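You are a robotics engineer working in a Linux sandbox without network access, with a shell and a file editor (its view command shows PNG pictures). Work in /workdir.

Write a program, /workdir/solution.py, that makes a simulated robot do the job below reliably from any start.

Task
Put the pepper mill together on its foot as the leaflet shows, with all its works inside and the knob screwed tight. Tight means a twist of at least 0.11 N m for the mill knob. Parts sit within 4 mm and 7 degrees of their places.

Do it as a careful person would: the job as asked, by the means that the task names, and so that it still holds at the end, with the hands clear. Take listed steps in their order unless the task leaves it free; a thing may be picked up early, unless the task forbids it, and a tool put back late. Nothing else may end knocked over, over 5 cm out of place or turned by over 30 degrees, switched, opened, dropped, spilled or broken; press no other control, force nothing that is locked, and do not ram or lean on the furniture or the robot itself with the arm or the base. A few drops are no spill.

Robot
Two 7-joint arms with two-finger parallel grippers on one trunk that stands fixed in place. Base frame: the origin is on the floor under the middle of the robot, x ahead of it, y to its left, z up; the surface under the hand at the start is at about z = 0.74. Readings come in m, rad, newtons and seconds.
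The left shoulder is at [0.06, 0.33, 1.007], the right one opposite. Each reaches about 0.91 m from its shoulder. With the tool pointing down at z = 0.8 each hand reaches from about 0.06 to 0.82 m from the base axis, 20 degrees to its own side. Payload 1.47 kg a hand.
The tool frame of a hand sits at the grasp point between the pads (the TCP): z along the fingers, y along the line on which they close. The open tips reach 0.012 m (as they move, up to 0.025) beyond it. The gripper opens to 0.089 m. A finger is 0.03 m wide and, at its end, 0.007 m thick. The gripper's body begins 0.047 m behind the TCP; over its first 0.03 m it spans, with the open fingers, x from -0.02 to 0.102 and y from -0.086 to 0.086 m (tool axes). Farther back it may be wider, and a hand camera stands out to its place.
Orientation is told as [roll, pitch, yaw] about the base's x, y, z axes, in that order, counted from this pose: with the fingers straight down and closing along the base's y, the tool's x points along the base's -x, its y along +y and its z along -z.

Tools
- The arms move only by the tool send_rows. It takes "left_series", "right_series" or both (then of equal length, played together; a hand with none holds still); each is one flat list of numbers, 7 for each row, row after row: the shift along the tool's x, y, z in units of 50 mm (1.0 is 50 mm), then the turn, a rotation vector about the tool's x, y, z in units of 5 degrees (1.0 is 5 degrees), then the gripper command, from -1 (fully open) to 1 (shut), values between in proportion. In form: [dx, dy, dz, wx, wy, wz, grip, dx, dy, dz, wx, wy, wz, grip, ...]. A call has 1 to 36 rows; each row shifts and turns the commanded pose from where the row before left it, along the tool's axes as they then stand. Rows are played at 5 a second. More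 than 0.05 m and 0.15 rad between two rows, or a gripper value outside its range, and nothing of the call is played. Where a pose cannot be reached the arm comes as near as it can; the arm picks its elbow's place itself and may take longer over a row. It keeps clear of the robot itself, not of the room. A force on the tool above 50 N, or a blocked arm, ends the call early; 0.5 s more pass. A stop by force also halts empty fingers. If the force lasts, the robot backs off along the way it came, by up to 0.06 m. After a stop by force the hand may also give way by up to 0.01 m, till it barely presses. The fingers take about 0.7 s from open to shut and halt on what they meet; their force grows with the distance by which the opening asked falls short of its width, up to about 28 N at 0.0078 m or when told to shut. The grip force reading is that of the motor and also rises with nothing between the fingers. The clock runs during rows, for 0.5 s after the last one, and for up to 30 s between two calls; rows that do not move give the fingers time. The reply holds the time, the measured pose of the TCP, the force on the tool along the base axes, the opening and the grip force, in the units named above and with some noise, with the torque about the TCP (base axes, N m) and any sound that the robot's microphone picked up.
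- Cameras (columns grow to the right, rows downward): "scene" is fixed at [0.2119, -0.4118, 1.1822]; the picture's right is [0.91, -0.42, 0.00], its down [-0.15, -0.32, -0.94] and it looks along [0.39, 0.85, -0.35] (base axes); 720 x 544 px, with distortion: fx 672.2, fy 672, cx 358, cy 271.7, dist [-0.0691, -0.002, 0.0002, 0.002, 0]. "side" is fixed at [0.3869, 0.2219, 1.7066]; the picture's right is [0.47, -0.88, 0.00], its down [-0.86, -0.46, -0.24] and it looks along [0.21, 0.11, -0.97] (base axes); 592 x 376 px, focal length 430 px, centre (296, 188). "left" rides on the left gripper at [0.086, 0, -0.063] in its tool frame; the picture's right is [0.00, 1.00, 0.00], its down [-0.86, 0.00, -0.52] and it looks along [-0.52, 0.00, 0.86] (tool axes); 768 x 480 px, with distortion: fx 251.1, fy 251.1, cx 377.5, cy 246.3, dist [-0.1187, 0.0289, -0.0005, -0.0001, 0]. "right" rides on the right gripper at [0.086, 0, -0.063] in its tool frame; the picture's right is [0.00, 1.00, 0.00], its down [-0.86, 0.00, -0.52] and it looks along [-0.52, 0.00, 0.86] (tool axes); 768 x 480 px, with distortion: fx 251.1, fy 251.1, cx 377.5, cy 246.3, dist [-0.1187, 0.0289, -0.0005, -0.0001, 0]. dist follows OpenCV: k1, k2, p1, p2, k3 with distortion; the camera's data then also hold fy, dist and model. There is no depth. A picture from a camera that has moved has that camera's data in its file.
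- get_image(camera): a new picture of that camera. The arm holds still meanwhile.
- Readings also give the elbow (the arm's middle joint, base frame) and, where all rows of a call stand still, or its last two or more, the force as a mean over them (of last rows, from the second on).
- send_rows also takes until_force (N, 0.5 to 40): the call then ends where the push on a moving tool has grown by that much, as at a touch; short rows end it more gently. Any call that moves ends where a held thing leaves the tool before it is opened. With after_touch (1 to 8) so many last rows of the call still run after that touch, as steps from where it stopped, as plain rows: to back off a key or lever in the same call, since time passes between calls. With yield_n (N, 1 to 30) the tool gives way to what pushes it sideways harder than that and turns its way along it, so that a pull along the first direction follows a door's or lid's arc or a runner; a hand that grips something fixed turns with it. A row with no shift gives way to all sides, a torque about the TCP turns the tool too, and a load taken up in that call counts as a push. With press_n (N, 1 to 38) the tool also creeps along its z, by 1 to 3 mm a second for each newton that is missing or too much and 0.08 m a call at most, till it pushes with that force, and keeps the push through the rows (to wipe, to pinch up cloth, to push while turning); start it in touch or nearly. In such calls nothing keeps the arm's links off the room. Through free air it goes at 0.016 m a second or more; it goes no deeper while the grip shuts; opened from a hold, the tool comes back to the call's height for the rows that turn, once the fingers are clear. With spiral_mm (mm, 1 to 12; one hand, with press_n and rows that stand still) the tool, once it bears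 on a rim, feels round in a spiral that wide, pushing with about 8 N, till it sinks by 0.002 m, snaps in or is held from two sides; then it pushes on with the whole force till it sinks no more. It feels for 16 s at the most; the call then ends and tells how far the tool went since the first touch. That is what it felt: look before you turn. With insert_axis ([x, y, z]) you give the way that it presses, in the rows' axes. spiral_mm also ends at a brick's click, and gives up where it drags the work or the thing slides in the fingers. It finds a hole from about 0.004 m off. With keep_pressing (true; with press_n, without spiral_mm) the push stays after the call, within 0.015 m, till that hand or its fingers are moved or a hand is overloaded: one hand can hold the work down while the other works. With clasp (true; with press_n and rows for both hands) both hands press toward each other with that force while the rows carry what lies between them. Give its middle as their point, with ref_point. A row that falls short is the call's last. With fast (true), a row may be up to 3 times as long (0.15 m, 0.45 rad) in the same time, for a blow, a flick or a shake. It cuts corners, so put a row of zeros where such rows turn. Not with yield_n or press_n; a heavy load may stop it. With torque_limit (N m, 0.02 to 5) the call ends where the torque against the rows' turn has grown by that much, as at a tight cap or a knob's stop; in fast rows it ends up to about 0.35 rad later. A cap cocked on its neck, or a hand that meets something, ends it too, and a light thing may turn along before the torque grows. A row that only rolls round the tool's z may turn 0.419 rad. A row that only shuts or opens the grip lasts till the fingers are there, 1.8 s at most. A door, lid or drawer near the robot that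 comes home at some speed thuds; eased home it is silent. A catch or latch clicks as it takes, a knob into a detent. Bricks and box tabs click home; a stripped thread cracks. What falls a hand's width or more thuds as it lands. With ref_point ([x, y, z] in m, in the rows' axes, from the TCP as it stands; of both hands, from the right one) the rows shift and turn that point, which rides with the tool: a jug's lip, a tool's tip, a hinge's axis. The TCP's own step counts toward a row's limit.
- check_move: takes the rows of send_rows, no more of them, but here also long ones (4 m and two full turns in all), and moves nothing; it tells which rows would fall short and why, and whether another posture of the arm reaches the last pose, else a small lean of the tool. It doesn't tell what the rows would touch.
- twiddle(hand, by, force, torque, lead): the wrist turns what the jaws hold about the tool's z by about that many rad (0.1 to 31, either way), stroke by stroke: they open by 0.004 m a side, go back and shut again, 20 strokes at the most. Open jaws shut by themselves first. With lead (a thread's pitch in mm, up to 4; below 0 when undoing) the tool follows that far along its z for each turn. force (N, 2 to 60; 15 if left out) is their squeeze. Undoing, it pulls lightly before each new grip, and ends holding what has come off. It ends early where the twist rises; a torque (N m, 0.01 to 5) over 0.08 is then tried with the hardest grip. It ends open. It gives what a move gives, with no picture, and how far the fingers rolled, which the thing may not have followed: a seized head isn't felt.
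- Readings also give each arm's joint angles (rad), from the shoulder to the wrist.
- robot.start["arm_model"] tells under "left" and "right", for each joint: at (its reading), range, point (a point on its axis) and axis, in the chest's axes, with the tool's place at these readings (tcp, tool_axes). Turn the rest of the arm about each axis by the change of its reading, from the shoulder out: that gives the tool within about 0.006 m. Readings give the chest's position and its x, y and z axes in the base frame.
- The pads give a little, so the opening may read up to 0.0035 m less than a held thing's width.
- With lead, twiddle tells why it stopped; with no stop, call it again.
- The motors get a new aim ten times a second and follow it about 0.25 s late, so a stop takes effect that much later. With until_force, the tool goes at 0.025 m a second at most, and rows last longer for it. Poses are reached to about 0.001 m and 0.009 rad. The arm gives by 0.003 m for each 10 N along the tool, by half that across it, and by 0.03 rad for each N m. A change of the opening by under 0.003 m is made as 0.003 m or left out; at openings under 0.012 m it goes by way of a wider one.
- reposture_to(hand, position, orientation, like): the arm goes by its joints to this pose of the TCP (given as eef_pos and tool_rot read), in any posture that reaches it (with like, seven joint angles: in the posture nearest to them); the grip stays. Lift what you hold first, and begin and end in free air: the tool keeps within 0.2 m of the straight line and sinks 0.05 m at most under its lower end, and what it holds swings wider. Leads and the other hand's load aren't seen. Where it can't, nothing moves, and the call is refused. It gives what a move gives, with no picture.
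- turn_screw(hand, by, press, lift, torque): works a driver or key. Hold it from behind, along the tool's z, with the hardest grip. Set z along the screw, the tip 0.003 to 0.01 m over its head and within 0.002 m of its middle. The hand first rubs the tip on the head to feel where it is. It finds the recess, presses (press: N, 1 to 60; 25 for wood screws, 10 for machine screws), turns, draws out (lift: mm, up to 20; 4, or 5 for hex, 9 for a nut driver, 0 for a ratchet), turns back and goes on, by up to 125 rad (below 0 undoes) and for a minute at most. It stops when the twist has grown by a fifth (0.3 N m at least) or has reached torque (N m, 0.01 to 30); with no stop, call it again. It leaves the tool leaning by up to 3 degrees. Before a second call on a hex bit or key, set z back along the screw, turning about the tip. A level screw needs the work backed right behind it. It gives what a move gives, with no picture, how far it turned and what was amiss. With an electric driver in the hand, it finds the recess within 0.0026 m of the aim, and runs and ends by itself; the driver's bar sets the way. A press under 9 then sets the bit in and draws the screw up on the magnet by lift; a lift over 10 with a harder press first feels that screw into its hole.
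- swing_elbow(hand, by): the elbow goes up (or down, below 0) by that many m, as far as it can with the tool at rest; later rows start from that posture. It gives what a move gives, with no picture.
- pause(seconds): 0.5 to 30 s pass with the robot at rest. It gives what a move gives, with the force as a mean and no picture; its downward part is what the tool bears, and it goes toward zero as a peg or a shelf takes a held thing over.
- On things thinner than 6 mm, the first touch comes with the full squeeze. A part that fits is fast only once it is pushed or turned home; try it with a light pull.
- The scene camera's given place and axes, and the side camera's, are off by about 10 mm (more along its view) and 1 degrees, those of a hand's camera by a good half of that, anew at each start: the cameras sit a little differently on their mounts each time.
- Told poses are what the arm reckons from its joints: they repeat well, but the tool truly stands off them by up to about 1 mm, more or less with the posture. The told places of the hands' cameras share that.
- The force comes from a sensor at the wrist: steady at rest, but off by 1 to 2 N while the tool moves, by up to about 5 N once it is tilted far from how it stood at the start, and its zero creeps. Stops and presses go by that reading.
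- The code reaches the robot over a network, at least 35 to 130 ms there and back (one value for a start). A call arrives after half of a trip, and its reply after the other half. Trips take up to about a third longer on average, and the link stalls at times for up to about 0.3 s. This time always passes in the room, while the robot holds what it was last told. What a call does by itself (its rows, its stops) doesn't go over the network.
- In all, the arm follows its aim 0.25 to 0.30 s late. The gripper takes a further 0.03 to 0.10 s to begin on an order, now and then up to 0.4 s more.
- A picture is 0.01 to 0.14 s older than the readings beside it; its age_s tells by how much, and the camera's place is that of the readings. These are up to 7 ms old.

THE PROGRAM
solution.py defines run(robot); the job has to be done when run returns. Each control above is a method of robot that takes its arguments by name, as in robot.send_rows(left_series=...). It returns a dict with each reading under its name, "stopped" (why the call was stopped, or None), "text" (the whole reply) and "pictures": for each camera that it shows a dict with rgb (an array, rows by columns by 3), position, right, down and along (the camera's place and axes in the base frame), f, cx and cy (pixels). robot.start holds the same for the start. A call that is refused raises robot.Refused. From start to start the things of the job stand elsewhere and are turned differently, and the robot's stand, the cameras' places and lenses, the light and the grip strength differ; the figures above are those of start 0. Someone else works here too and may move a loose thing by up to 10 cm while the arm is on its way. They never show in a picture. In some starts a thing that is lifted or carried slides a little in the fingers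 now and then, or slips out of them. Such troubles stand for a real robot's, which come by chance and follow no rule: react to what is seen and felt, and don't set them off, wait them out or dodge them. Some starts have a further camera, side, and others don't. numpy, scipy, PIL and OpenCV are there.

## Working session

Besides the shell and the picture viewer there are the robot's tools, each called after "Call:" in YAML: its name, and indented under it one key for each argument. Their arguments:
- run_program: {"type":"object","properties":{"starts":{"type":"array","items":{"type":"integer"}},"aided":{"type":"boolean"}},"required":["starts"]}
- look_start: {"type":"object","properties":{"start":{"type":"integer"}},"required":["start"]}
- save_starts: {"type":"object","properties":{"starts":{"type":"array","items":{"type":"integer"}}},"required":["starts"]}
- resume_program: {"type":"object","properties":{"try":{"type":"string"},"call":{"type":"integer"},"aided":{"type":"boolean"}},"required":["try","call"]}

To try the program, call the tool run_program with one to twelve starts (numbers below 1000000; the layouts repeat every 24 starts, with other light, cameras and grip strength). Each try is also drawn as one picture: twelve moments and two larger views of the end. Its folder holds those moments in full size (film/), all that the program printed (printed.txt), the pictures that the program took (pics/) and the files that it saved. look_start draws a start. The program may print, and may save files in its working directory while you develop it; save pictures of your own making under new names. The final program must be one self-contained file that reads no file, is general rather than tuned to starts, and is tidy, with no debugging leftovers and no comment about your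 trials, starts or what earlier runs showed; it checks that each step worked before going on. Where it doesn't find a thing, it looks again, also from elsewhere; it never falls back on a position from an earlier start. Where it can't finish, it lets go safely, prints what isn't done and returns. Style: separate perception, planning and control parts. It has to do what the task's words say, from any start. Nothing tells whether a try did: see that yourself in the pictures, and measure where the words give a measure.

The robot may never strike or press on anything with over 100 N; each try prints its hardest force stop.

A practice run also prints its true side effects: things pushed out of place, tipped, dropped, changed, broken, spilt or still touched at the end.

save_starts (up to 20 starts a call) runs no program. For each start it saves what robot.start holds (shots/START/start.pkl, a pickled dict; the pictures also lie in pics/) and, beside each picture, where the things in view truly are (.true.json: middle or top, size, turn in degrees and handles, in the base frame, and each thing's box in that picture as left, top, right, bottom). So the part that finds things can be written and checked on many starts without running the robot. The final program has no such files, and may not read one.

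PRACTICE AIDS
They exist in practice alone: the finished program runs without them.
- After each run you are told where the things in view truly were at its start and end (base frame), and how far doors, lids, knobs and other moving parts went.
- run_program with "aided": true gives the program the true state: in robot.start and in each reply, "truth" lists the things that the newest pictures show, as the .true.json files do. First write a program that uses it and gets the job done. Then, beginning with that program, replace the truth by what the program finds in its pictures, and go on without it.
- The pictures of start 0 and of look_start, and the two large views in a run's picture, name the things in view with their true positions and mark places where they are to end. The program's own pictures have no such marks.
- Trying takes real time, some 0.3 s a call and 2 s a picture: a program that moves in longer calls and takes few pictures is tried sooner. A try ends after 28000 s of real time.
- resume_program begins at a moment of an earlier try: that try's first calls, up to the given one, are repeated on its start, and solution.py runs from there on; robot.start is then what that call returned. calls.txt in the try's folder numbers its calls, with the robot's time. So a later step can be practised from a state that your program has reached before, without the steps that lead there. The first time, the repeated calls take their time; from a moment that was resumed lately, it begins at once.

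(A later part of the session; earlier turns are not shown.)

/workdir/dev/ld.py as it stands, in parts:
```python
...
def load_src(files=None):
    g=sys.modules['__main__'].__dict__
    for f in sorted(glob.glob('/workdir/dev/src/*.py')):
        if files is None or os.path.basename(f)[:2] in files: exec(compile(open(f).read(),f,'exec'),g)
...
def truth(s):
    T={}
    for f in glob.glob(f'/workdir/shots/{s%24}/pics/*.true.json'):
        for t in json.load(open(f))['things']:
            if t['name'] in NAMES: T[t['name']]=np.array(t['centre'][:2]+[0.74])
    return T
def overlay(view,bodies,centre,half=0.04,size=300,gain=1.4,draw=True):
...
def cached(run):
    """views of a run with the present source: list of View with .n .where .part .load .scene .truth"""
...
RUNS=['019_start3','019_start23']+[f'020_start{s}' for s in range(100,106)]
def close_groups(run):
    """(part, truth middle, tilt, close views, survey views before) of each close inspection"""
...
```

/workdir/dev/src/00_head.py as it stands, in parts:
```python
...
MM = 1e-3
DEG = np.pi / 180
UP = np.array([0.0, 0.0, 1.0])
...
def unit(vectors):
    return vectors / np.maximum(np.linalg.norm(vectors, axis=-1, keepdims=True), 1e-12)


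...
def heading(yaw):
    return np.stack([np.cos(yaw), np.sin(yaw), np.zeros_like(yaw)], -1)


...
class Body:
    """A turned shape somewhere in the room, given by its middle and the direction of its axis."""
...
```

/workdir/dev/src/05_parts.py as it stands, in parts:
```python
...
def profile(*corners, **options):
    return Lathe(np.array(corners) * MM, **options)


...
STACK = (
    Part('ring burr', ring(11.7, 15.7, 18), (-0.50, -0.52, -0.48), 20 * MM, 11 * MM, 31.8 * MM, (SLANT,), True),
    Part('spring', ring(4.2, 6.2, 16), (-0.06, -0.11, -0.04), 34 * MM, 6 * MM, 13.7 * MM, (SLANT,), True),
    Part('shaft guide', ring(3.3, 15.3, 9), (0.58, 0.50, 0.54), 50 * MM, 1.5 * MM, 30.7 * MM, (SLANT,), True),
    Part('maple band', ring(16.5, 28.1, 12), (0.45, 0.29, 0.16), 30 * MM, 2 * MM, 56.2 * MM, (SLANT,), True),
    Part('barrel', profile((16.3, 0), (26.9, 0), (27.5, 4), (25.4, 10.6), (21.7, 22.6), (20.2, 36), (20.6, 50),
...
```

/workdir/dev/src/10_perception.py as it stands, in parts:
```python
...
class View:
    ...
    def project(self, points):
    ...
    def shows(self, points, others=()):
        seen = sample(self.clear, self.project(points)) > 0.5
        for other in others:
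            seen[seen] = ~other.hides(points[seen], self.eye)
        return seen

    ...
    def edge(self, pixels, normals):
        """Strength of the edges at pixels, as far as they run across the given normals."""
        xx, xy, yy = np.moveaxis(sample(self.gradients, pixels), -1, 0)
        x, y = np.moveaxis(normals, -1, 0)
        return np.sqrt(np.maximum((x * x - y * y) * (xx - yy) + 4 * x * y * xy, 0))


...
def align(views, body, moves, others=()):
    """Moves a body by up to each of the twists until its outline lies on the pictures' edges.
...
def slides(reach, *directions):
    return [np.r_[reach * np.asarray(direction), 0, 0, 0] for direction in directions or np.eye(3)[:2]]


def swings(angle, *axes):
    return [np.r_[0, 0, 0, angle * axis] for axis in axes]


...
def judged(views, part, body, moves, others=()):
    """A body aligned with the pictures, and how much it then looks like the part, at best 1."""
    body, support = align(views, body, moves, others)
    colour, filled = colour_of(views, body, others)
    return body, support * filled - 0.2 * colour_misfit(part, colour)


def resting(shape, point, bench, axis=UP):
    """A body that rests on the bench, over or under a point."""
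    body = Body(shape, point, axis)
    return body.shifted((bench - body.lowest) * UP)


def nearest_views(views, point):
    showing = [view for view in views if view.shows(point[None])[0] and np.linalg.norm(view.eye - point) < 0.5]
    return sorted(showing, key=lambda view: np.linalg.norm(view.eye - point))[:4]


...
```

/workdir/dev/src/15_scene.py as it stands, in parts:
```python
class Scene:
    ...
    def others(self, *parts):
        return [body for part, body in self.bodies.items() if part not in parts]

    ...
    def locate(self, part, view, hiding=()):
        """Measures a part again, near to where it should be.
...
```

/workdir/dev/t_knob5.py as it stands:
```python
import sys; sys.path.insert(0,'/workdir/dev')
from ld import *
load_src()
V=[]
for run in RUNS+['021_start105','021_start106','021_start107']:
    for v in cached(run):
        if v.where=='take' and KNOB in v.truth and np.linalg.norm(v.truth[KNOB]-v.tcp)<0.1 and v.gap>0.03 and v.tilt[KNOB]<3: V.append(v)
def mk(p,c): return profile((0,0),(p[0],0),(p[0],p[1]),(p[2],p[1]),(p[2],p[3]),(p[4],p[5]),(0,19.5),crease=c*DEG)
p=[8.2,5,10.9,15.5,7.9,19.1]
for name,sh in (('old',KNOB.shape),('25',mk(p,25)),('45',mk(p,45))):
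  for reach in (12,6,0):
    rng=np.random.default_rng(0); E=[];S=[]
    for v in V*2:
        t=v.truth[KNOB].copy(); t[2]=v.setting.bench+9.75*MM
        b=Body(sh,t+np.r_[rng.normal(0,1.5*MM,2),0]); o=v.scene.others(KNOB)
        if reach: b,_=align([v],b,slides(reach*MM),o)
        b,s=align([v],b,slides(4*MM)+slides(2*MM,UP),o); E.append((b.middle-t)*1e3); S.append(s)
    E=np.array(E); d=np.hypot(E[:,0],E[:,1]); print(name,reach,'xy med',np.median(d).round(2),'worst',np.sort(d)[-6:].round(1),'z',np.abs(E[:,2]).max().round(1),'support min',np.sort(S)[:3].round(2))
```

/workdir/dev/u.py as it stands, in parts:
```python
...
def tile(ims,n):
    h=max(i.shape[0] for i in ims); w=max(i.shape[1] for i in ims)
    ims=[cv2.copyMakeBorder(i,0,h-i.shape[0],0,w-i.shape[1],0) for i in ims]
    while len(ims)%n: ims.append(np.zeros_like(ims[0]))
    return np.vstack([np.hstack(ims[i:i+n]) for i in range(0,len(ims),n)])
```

View /tmp/a.png

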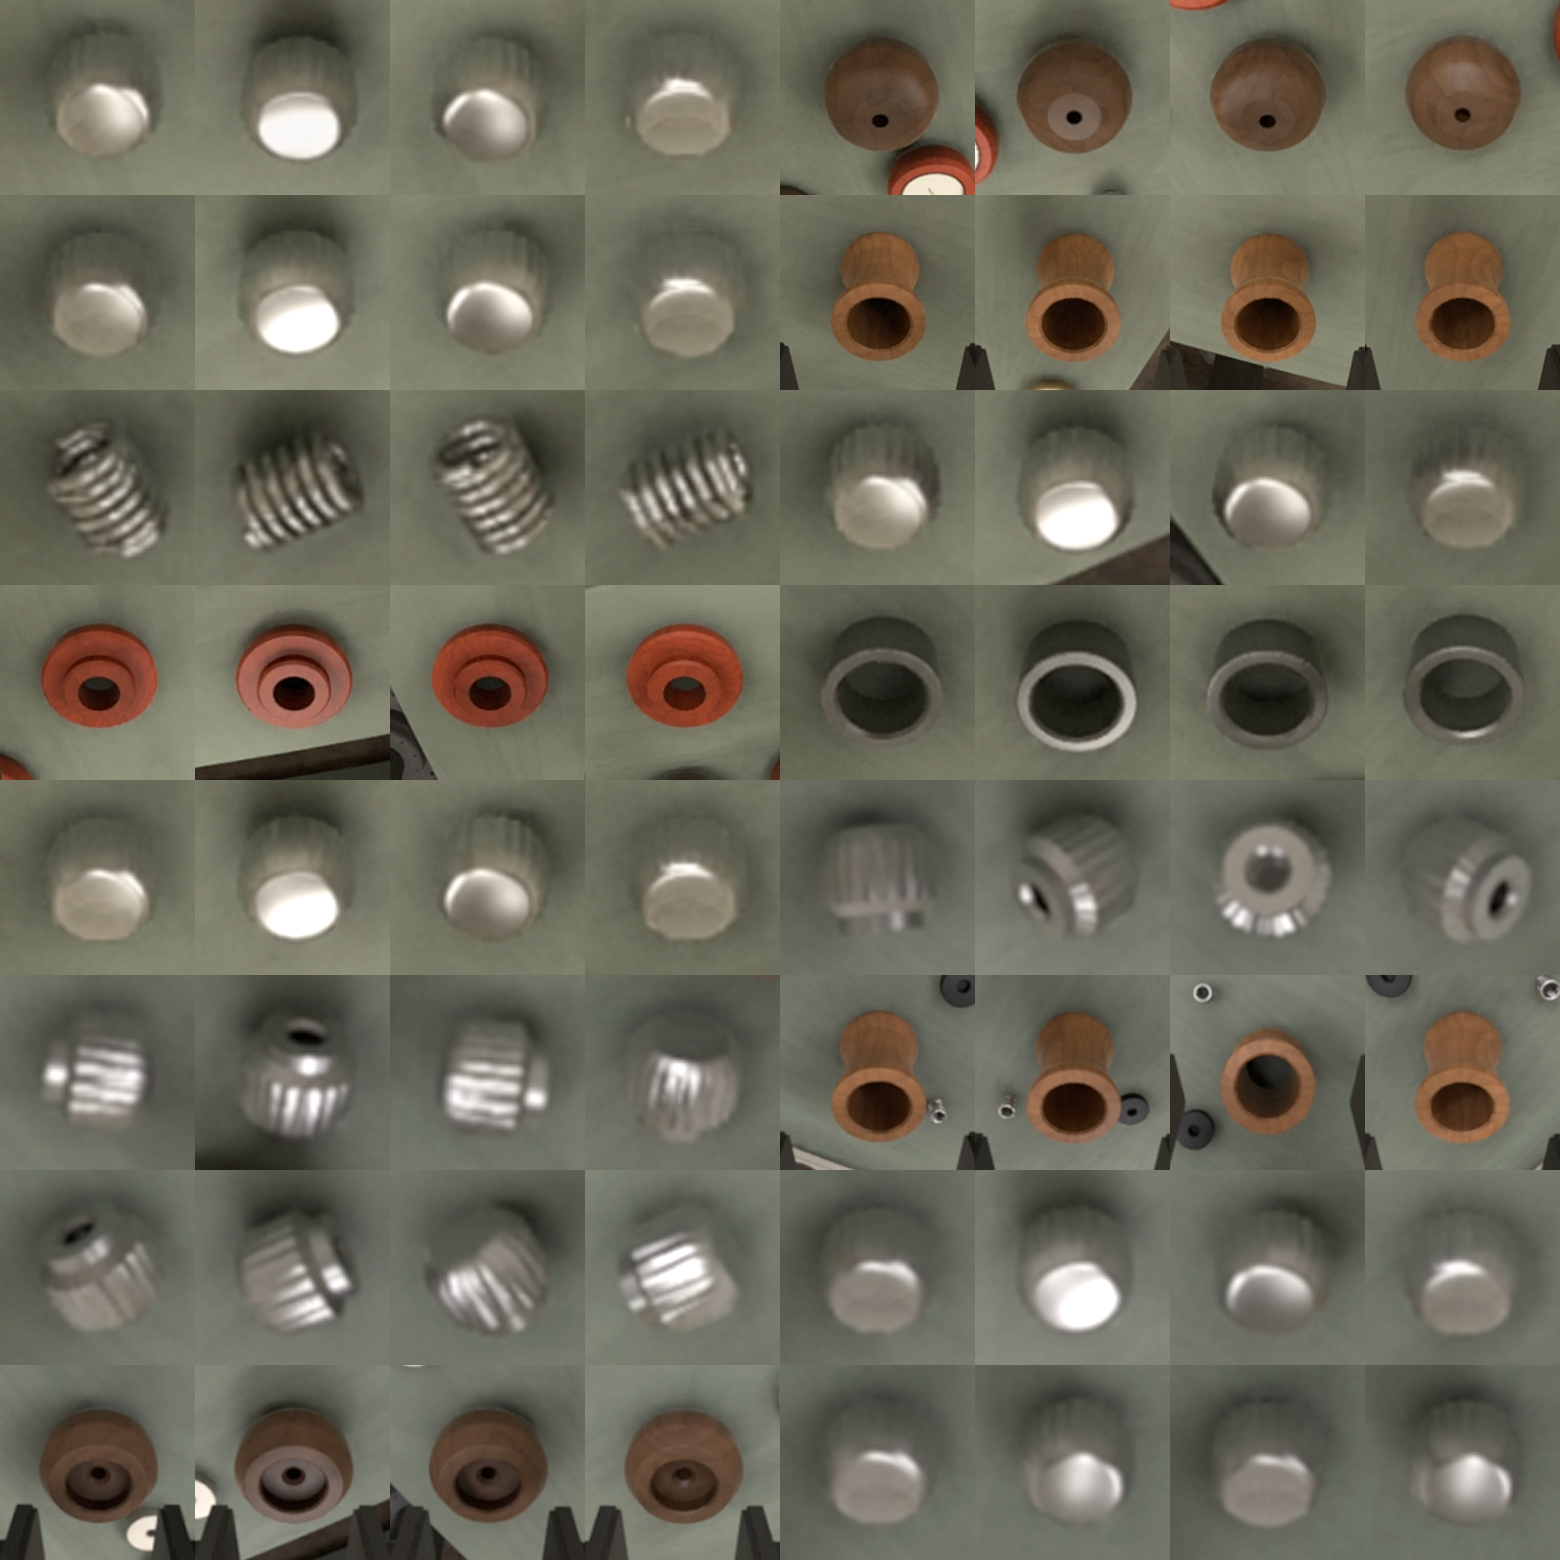

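```bash
cd /workdir; cat > dev/t_lie.py <<'EOF'
import sys; sys.path.insert(0,'/workdir/dev')
from ld import *
load_src()
def lies(views,part,point,others=()):
    shape,bench=part.shape,views[0].setting.bench
    axes=[UP]+[np.sin(t)*heading(y)+np.cos(t)*UP for t in np.arange(30,151,30)*DEG for y in np.linspace(0,2*np.pi,int(18*np.sin(t)),endpoint=False)]+[-UP]
    rough=[align(views,resting(shape,point,bench,a),slides(4*MM),others) for a in axes]
    out=[rough[0],rough[-1]]
    for body,s in sorted(rough[1:-1],key=lambda p:-p[1])[:5]:
        for ang in (14*DEG,6*DEG):
            body,s=align(views,body,slides(1.5*MM)+swings(ang,*body.axes.T[:2]),others); body=resting(shape,body.middle,bench,body.axis)
        out.append((body,s))
    return out
if __name__=='__main__':
  for run in sys.argv[1:]:
    seen=set()
    for p,t,tilt,W in close_groups(run):
        key=(run,p.name,tuple(np.round(t,2)))
        if key in seen: continue
        seen.add(key); t0=time.time(); R=lies(W[:4],p,t+[0.001,0.001,0])
        print(W[0].n,f'{p.name:10s}',tilt,'|',' '.join(f'{b.tilt/DEG:.0f}/{np.arctan2(b.axis[1],b.axis[0])/DEG:.0f}:{s:.2f}' for b,s in R),round(time.time()-t0,1))
EOF
python3 dev/t_lie.py 022_start108 022_start109
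```

```text
49 knob       0 | 0/0:0.41 180/0:0.28 90/158:0.29 82/-21:0.26 89/83:0.26 17/157:0.29 57/21:0.25 3.4
88 head       0 | 0/0:0.60 180/0:0.21 60/72:0.25 35/178:0.25 41/-93:0.25 26/33:0.27 119/120:0.24 4.1
127 knob       0 | 0/0:0.37 180/0:0.25 87/142:0.28 153/-12:0.26 12/135:0.29 166/109:0.25 26/153:0.29 3.4
166 barrel     0 | 0/0:0.51 180/0:0.19 14/-80:0.20 14/-174:0.23 160/8:0.16 161/106:0.14 88/13:0.16 5.0
205 spring     90 | 0/0:0.34 180/0:0.34 119/-24:0.39 120/99:0.38 89/73:0.39 91/-107:0.39 70/166:0.34 2.2
244 knob       0 | 0/0:0.44 180/0:0.30 87/-18:0.28 63/-0:0.31 90/158:0.29 84/-35:0.28 57/15:0.30 2.8
292 collar     180 | 0/0:0.33 180/0:0.45 26/-65:0.26 150/142:0.23 155/-135:0.24 23/142:0.23 151/84:0.23 3.0
340 ring burr  180 | 0/0:0.48 180/0:0.48 142/-93:0.25 38/85:0.25 161/-40:0.28 30/133:0.27 29/-116:0.25 2.8
388 knob       0 | 0/0:0.37 180/0:0.25 29/158:0.30 29/154:0.30 90/145:0.27 148/88:0.25 147/177:0.25 3.1
49 knob       132 | 0/0:0.26 180/0:0.22 131/-126:0.43 57/-142:0.29 60/-48:0.29 88/143:0.29 48/54:0.40 3.1
127 knob       90 | 0/0:0.33 180/0:0.32 153/-130:0.31 89/132:0.41 143/44:0.30 33/130:0.31 30/-131:0.31 3.3
166 barrel     0 | 0/0:0.62 180/0:0.22 93/-157:0.14 11/128:0.26 175/-74:0.18 170/-159:0.18 14/-61:0.26 4.9
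269 knob       90 | 0/0:0.33 180/0:0.28 63/172:0.32 91/72:0.40 34/-166:0.31 153/114:0.29 149/-13:0.30 3.3
343 knob       0 | 0/0:0.44 180/0:0.27 59/-6:0.27 88/58:0.28 85/-37:0.29 14/122:0.34 86/-47:0.29 3.4
410 head       180 | 0/0:0.24 180/0:0.56 27/-130:0.40 27/51:0.37 19/-91:0.43 21/-179:0.39 25/134:0.37 3.8
419 knob       0 | 0/0:0.38 180/0:0.28 58/0:0.31 14/133:0.38 86/-111:0.28 86/-164:0.27 12/135:0.39 3.0
495 collar     180 | 0/0:0.29 180/0:0.43 35/97:0.21 25/-38:0.22 35/-39:0.24 25/-104:0.23 153/70:0.21 3.8
```

```bash
cd /workdir; cat > dev/t_lie2.py <<'EOF'
import sys; sys.path.insert(0,'/workdir/dev')
from ld import *
load_src()
def ribbing(views,body):
    points,normals=body.shape.surface
    side=np.abs(normals[:,2])<0.3
    points,normals=points[side]@body.axes.T+body.base,normals[side]@body.axes.T
    tot=np.zeros(2)
    for view in views:
        seen=((normals*unit(view.eye-points)).sum(1)>0.5)
        seen[seen]=view.shows(points[seen],(body,))
        px=view.project(points[seen])
        for i,t in enumerate((body.axis,np.cross(body.axis,normals[seen]))):
            tot[i]+=view.edge(px,unit((view.project(points[seen]+1e-4*t)-px)[:,::-1]*[1,-1])).sum()
    return (tot[0]-tot[1])/(tot.sum()+1e-9)
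def lies(views,part,point,others=()):
    g={'knob':1,'spring':-1}[part.name]
    shape,bench=part.shape,views[0].setting.bench
    def J(body,moves):
        b,s=align(views,body,moves,others); r=g*ribbing(views,b); return b,s+0.2*r,r
    axes=[UP]+[np.sin(t)*heading(y)+np.cos(t)*UP for t in np.arange(30,151,30)*DEG for y in np.linspace(0,2*np.pi,int(18*np.sin(t)),endpoint=False)]+[-UP]
    rough=[J(resting(shape,point,bench,a),slides(4*MM)) for a in axes]
    out=[rough[0],rough[-1]]
    for body,s,r in sorted(rough[1:-1],key=lambda p:-p[1])[:5]:
        out.append((body,s,r))
        for ang in (14*DEG,6*DEG):
            body,s,r=J(body,slides(1.5*MM)+swings(ang,*body.axes.T[:2])); body=resting(shape,body.middle,bench,body.axis)
        out.append((body,s,r))
    return out
for run in sys.argv[1:]:
    seen=set()
    for p,t,tilt,W in close_groups(run):
        key=(run,p.name,tuple(np.round(t,2)))
        if key in seen or p.name not in('knob','spring'): continue
        seen.add(key); R=lies(W[:4],p,t+[0.001,0.001,0])
        print(W[0].n,f'{p.name:6s}',tilt,'|',' '.join(f'{b.tilt/DEG:.0f}/{np.arctan2(b.axis[1],b.axis[0])/DEG:.0f}:{s:.2f}({r:.1f})' for b,s,r in R[:10]))
EOF
python3 dev/t_lie2.py 022_start108 022_start109
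```

```text
49 knob   0 | 0/0:0.22(-1.0) 180/0:0.12(-0.8) 90/160:0.32(0.2) 90/158:0.33(0.2) 90/120:0.32(0.4) 97/117:0.33(0.4) 90/100:0.31(0.4) 88/85:0.29(0.3) 90/-80:0.31(0.3) 80/-76:0.29(0.3)
127 knob   0 | 0/0:0.17(-1.0) 180/0:0.07(-0.9) 90/140:0.33(0.3) 87/142:0.33(0.2) 90/120:0.30(0.3) 87/139:0.33(0.2) 90/100:0.30(0.4) 86/96:0.32(0.4) 60/-120:0.29(0.3) 66/-127:0.31(0.2)
205 spring 90 | 0/0:0.35(0.1) 180/0:0.36(0.1) 90/80:0.48(0.5) 89/73:0.50(0.6) 90/-100:0.48(0.5) 91/-107:0.50(0.6) 90/60:0.47(0.6) 84/63:0.50(0.6) 90/-120:0.46(0.6) 96/-117:0.50(0.6)
244 knob   0 | 0/0:0.51(0.4) 180/0:0.13(-0.8) 90/100:0.35(0.4) 95/99:0.35(0.4) 90/80:0.34(0.3) 82/73:0.31(0.3) 90/140:0.32(0.3) 78/144:0.32(0.2) 90/120:0.32(0.4) 81/109:0.33(0.5)
388 knob   0 | 0/0:0.19(-0.9) 180/0:0.07(-0.9) 90/140:0.31(0.3) 90/145:0.32(0.2) 90/100:0.30(0.4) 84/92:0.29(0.3) 90/120:0.29(0.4) 86/116:0.29(0.4) 90/-140:0.29(0.3) 86/-131:0.30(0.3)
49 knob   132 | 0/0:0.07(-1.0) 180/0:0.22(0.0) 90/140:0.35(0.3) 88/143:0.35(0.3) 60/-48:0.33(0.2) 60/-48:0.33(0.2) 90/-40:0.32(0.3) 89/-36:0.37(0.3) 120/120:0.31(0.4) 124/113:0.31(0.3)
127 knob   90 | 0/0:0.15(-0.9) 180/0:0.19(-0.7) 90/140:0.41(0.5) 89/132:0.52(0.6) 90/120:0.36(0.5) 87/126:0.40(0.5) 90/-40:0.32(0.3) 94/-36:0.36(0.4) 60/-48:0.32(0.4) 58/-52:0.33(0.4)
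269 knob   90 | 0/0:0.19(-0.7) 180/0:0.18(-0.5) 90/80:0.41(0.5) 91/72:0.50(0.5) 90/60:0.37(0.5) 91/71:0.50(0.5) 120/72:0.32(0.5) 105/67:0.36(0.4) 60/-96:0.32(0.3) 71/-97:0.35(0.4)
343 knob   0 | 0/0:0.27(-0.9) 180/0:0.09(-0.9) 90/120:0.33(0.4) 82/123:0.32(0.3) 90/-40:0.32(0.3) 85/-37:0.31(0.1) 90/-60:0.31(0.3) 86/-47:0.32(0.2) 90/140:0.31(0.3) 87/144:0.34(0.3)
419 knob   0 | 0/0:0.22(-0.8) 180/0:0.11(-0.8) 60/-96:0.38(0.7) 75/-96:0.32(0.2) 90/-60:0.37(0.5) 73/-65:0.38(0.4) 90/-160:0.36(0.4) 86/-164:0.33(0.3) 60/-48:0.36(0.6) 69/-53:0.38(0.5)
```

```bash
cd /workdir; cat > dev/t_spring.py <<'EOF'
import sys; sys.path.insert(0,'/workdir/dev')
from ld import *
load_src()
from t_lie import lies
import t_lie; t_lie.__dict__.update({k:v for k,v in globals().items() if not k.startswith('__')})
SP=STACK[1]
V=[];S=[]
for run in RUNS+['021_start105','021_start106','021_start107']:
    C=cached(run)
    V+=[v for v in C if v.where=='take' and SP in v.truth and np.linalg.norm(v.truth[SP]-v.tcp)<0.1 and v.gap>0.025]
    p=[v.truth[SP] for v in C[:7] if SP in v.truth][0]; S.append((nearest_views(C[:7],p),p))
G=[g for g in close_groups('022_start108') if g[0] is SP][:2]
def zig(n,r0,r1): return profile((4.2,0),*[((r0,r1)[k%2],16*k/n) for k in range(n+1)],(4.2,16),crease=3*DEG)
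for name,sh in (('old',SP.shape),('z4',zig(4,6.2,6.4)),('z6',zig(6,6.2,6.4)),('z4b',zig(4,6.5,6.7))):
    rng=np.random.default_rng(0); E=[];L=[]
    for v in V*2:
        t=v.truth[SP].copy(); t[2]=v.setting.bench+8*MM
        b=Body(sh,t+np.r_[rng.normal(0,1.5*MM,2),0]); o=v.scene.others(SP)
        b,_=align([v],b,slides(12*MM),o); b,s=align([v],b,slides(4*MM)+slides(2*MM,UP),o); E.append((b.middle-t)*1e3); L.append(s)
    E=np.array(E); d=np.hypot(E[:,0],E[:,1]); print(name,'xy med',np.median(d).round(2),'worst',np.sort(d)[-4:].round(1),'z',np.abs(E[:,2]).max().round(1),'support min',np.sort(L)[:3].round(2),
      'survey',np.round([judged(W,SP,Body(sh,p),slides(4*MM))[1] for W,p in S],2))
    for p,t,tilt,W in G:
        R=lies(W[:4],replace(SP,shape=sh),t+[0.001,0.001,0]); print('   ',' '.join(f'{b.tilt/DEG:.0f}/{np.arctan2(b.axis[1],b.axis[0])/DEG:.0f}:{s:.2f}' for b,s in R))
EOF
python3 dev/t_spring.py
```

```text
old xy med 1.58 worst [ 6.2  6.2 10.8 11. ] z 1.3 support min [0. 0. 0.] survey [0.58 0.54 0.43 0.58 0.51 0.55 0.52 0.65 0.67 0.54 0.56]
    0/0:0.34 180/0:0.34 119/-24:0.39 120/99:0.38 89/73:0.39 91/-107:0.39 70/166:0.34
    0/0:0.32 180/0:0.32 83/-106:0.39 97/74:0.39 111/-17:0.40 69/163:0.40 32/-142:0.29
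z4 xy med 1.61 worst [ 7.6  7.8  8.4 11.5] z 1.5 support min [0. 0. 0.] survey [0.55 0.48 0.46 0.57 0.54 0.51 0.52 0.62 0.63 0.54 0.54]
    0/0:0.35 180/0:0.35 90/-107:0.43 90/73:0.43 98/67:0.44 82/-113:0.44 89/84:0.41
    0/0:0.34 180/0:0.34 80/-110:0.44 100/70:0.44 99/74:0.43 81/-106:0.43 102/56:0.37
z6 xy med 1.55 worst [5.3 6.2 9.8 9.9] z 2.3 support min [0. 0. 0.] survey [0.56 0.5  0.45 0.57 0.52 0.47 0.52 0.62 0.61 0.53 0.53]
    0/0:0.34 180/0:0.34 100/-116:0.45 91/71:0.43 91/-100:0.41 97/73:0.44 123/-120:0.38
    0/0:0.34 180/0:0.34 88/-104:0.42 93/77:0.40 84/60:0.40 96/-120:0.40 58/53:0.37
z4b xy med 1.61 worst [ 8.7  8.7 10.3 10.5] z 1.3 support min [0. 0. 0.] survey [0.6  0.52 0.47 0.57 0.54 0.53 0.51 0.61 0.63 0.55 0.52]
    0/0:0.34 180/0:0.34 91/-110:0.42 89/70:0.42 90/-109:0.42 90/71:0.42 86/47:0.36
    0/0:0.32 180/0:0.32 86/-106:0.41 94/74:0.41 100/67:0.42 80/-113:0.42 86/50:0.39
```

```bash
cd /workdir; sed -i 's/np.linalg.norm(v.truth\[SP\]-v.tcp)<0.1 and v.gap>0.025/np.linalg.norm((v.truth[SP]-v.tcp)[:2])<0.012 and v.gap>0.025/; s/(.z6.,zig(6,6.2,6.4)),/("z5",zig(5,6.5,6.7)),/' dev/t_spring.py; python3 dev/t_spring.py | grep -v "^  "; sed -i 's/np.linalg.norm(v.truth\[KNOB\]-v.tcp)<0.1/np.linalg.norm((v.truth[KNOB]-v.tcp)[:2])<0.018/' dev/t_knob5.py; python3 dev/t_knob5.py | head -3
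```

```text
old xy med 1.22 worst [6.1 6.4 9.3 9.5] z 1.2 support min [0.43 0.43 0.43] survey [0.58 0.54 0.43 0.58 0.51 0.55 0.52 0.65 0.67 0.54 0.56]
z4 xy med 1.44 worst [7.5 7.7 7.9 8.3] z 1.2 support min [0.36 0.4  0.44] survey [0.55 0.48 0.46 0.57 0.54 0.51 0.52 0.62 0.63 0.54 0.54]
z5 xy med 1.6 worst [ 6.3  6.4 11.  11.5] z 1.7 support min [0.38 0.38 0.41] survey [0.6  0.49 0.46 0.57 0.56 0.51 0.5  0.59 0.6  0.54 0.5 ]
z4b xy med 1.18 worst [8.7 8.8 8.9 9.8] z 1.3 support min [0.4  0.4  0.44] survey [0.6  0.52 0.47 0.57 0.54 0.53 0.51 0.61 0.63 0.55 0.52]
old 12 xy med 1.48 worst [2.6 2.6 2.9 2.9 3.  3. ] z 0.7 support min [0.23 0.23 0.36]
old 6 xy med 1.48 worst [2.5 2.6 2.8 2.8 3.  3. ] z 0.7 support min [0.23 0.23 0.36]
old 0 xy med 1.24 worst [2.4 2.4 2.4 2.4 2.6 3. ] z 1.1 support min [0.23 0.25 0.37]
```

```bash
cd /workdir; cat > dev/t_loc.py <<'EOF'
import sys; sys.path.insert(0,'/workdir/dev')
from ld import *
load_src()
T=[]; from collections import defaultdict; R=defaultdict(list); rng=np.random.default_rng(0)
for run in RUNS+['021_start105','021_start106','021_start107']:
    for v in cached(run):
        if v.where!='take': continue
        for p,t in v.truth.items():
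            if p in v.scene.bodies and np.linalg.norm((t-v.tcp)[:2])<0.018 and v.gap>p.grip_width+0.008 and v.tilt[p]<3 and abs(t[2]-0.74-p.shape.height/2)<0.004:
              for k in range(2):
                v.scene.bodies[p]=Body(p.shape,t+np.r_[rng.normal(0,1.5*MM,2),0]); o=v.scene.others(p)
                try: b=v.scene.locate(p,v); ok=True
                except Trouble: b=v.scene.bodies[p]; ok=False
                e=(b.middle-t)*1e3; d=np.hypot(*e[:2]); R[p.name].append((d,abs(e[2]),ok))
                if (d>3.5 or not ok): print(run,v.n,p.name,e,ok); T.append(overlay(v,[b],t,max(p.shape.radius,p.shape.height/2)*2.5,260,1.1)); break
for k,x in R.items(): x=np.array(x); print(k,len(x),np.median(x[:,0]).round(1),np.sort(x[:,0])[-3:],x[:,1].max().round(1),x[:,2].mean())
if T: cv2.imwrite('/tmp/a.png',tile(T[:18],6))
EOF
python3 dev/t_loc.py
```

```text
019_start3 164 collar [ 0.12 -4.46 -0.83] True
019_start23 151 collar [-2.06 -3.53 -0.43] True
019_start23 214 brass spacer [ 1.37 -3.31  0.03] True
020_start100 85 spring [ 1.86  3.11 -1.35] True
020_start100 178 collar [-0.65 -3.94 -0.06] True
020_start101 124 maple band [ 2.52 -2.97  0.45] True
020_start101 169 collar [ 1.55 -4.68  0.18] True
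020_start102 59 spring [ 4.31  1.51 -1.36] True
020_start102 130 maple band [-1.07 -3.91 -0.94] True
020_start102 175 collar [ 2.85 -3.96 -1.12] True
020_start103 46 spring [ 0.19 -8.93 -0.57] True
020_start103 110 maple band [-0.55 -4.39 -0.1 ] True
020_start104 130 maple band [0.88 3.9  0.05] True
020_start104 175 collar [-2.93  2.64 -0.13] True
020_start104 240 brass spacer [ 2.7  -2.34  0.2 ] True
020_start105 89 spring [-5.76 -2.06 -1.83] True
021_start106 167 maple band [-0.93  3.67 -1.5 ] True
021_start106 215 collar [ 3.49 -0.58 -1.87] True
021_start107 256 knob [-1.32  0.22  0.  ] False
foot 40 0.9 [1.8  1.84 1.85] 1.7 1.0
ring burr 56 1.2 [2.12 3.12 3.13] 1.9 1.0
spring 43 1.1 [4.56 6.12 8.93] 1.9 1.0
shaft guide 52 1.1 [3.12 3.46 3.46] 1.3 1.0
maple band 47 2.0 [4.   4.05 4.42] 1.6 1.0
barrel 44 1.1 [1.84 1.96 1.96] 1.7 1.0
collar 39 2.5 [4.46 4.88 4.93] 2.8 1.0
drive disc 44 1.6 [2.35 2.44 2.44] 2.0 1.0
head 48 1.2 [2.08 2.14 2.14] 1.6 1.0
brass spacer 39 1.7 [3.47 3.57 3.58] 2.0 1.0
knob 65 1.4 [2.85 3.01 3.02] 2.2 0.9846153846153847
```

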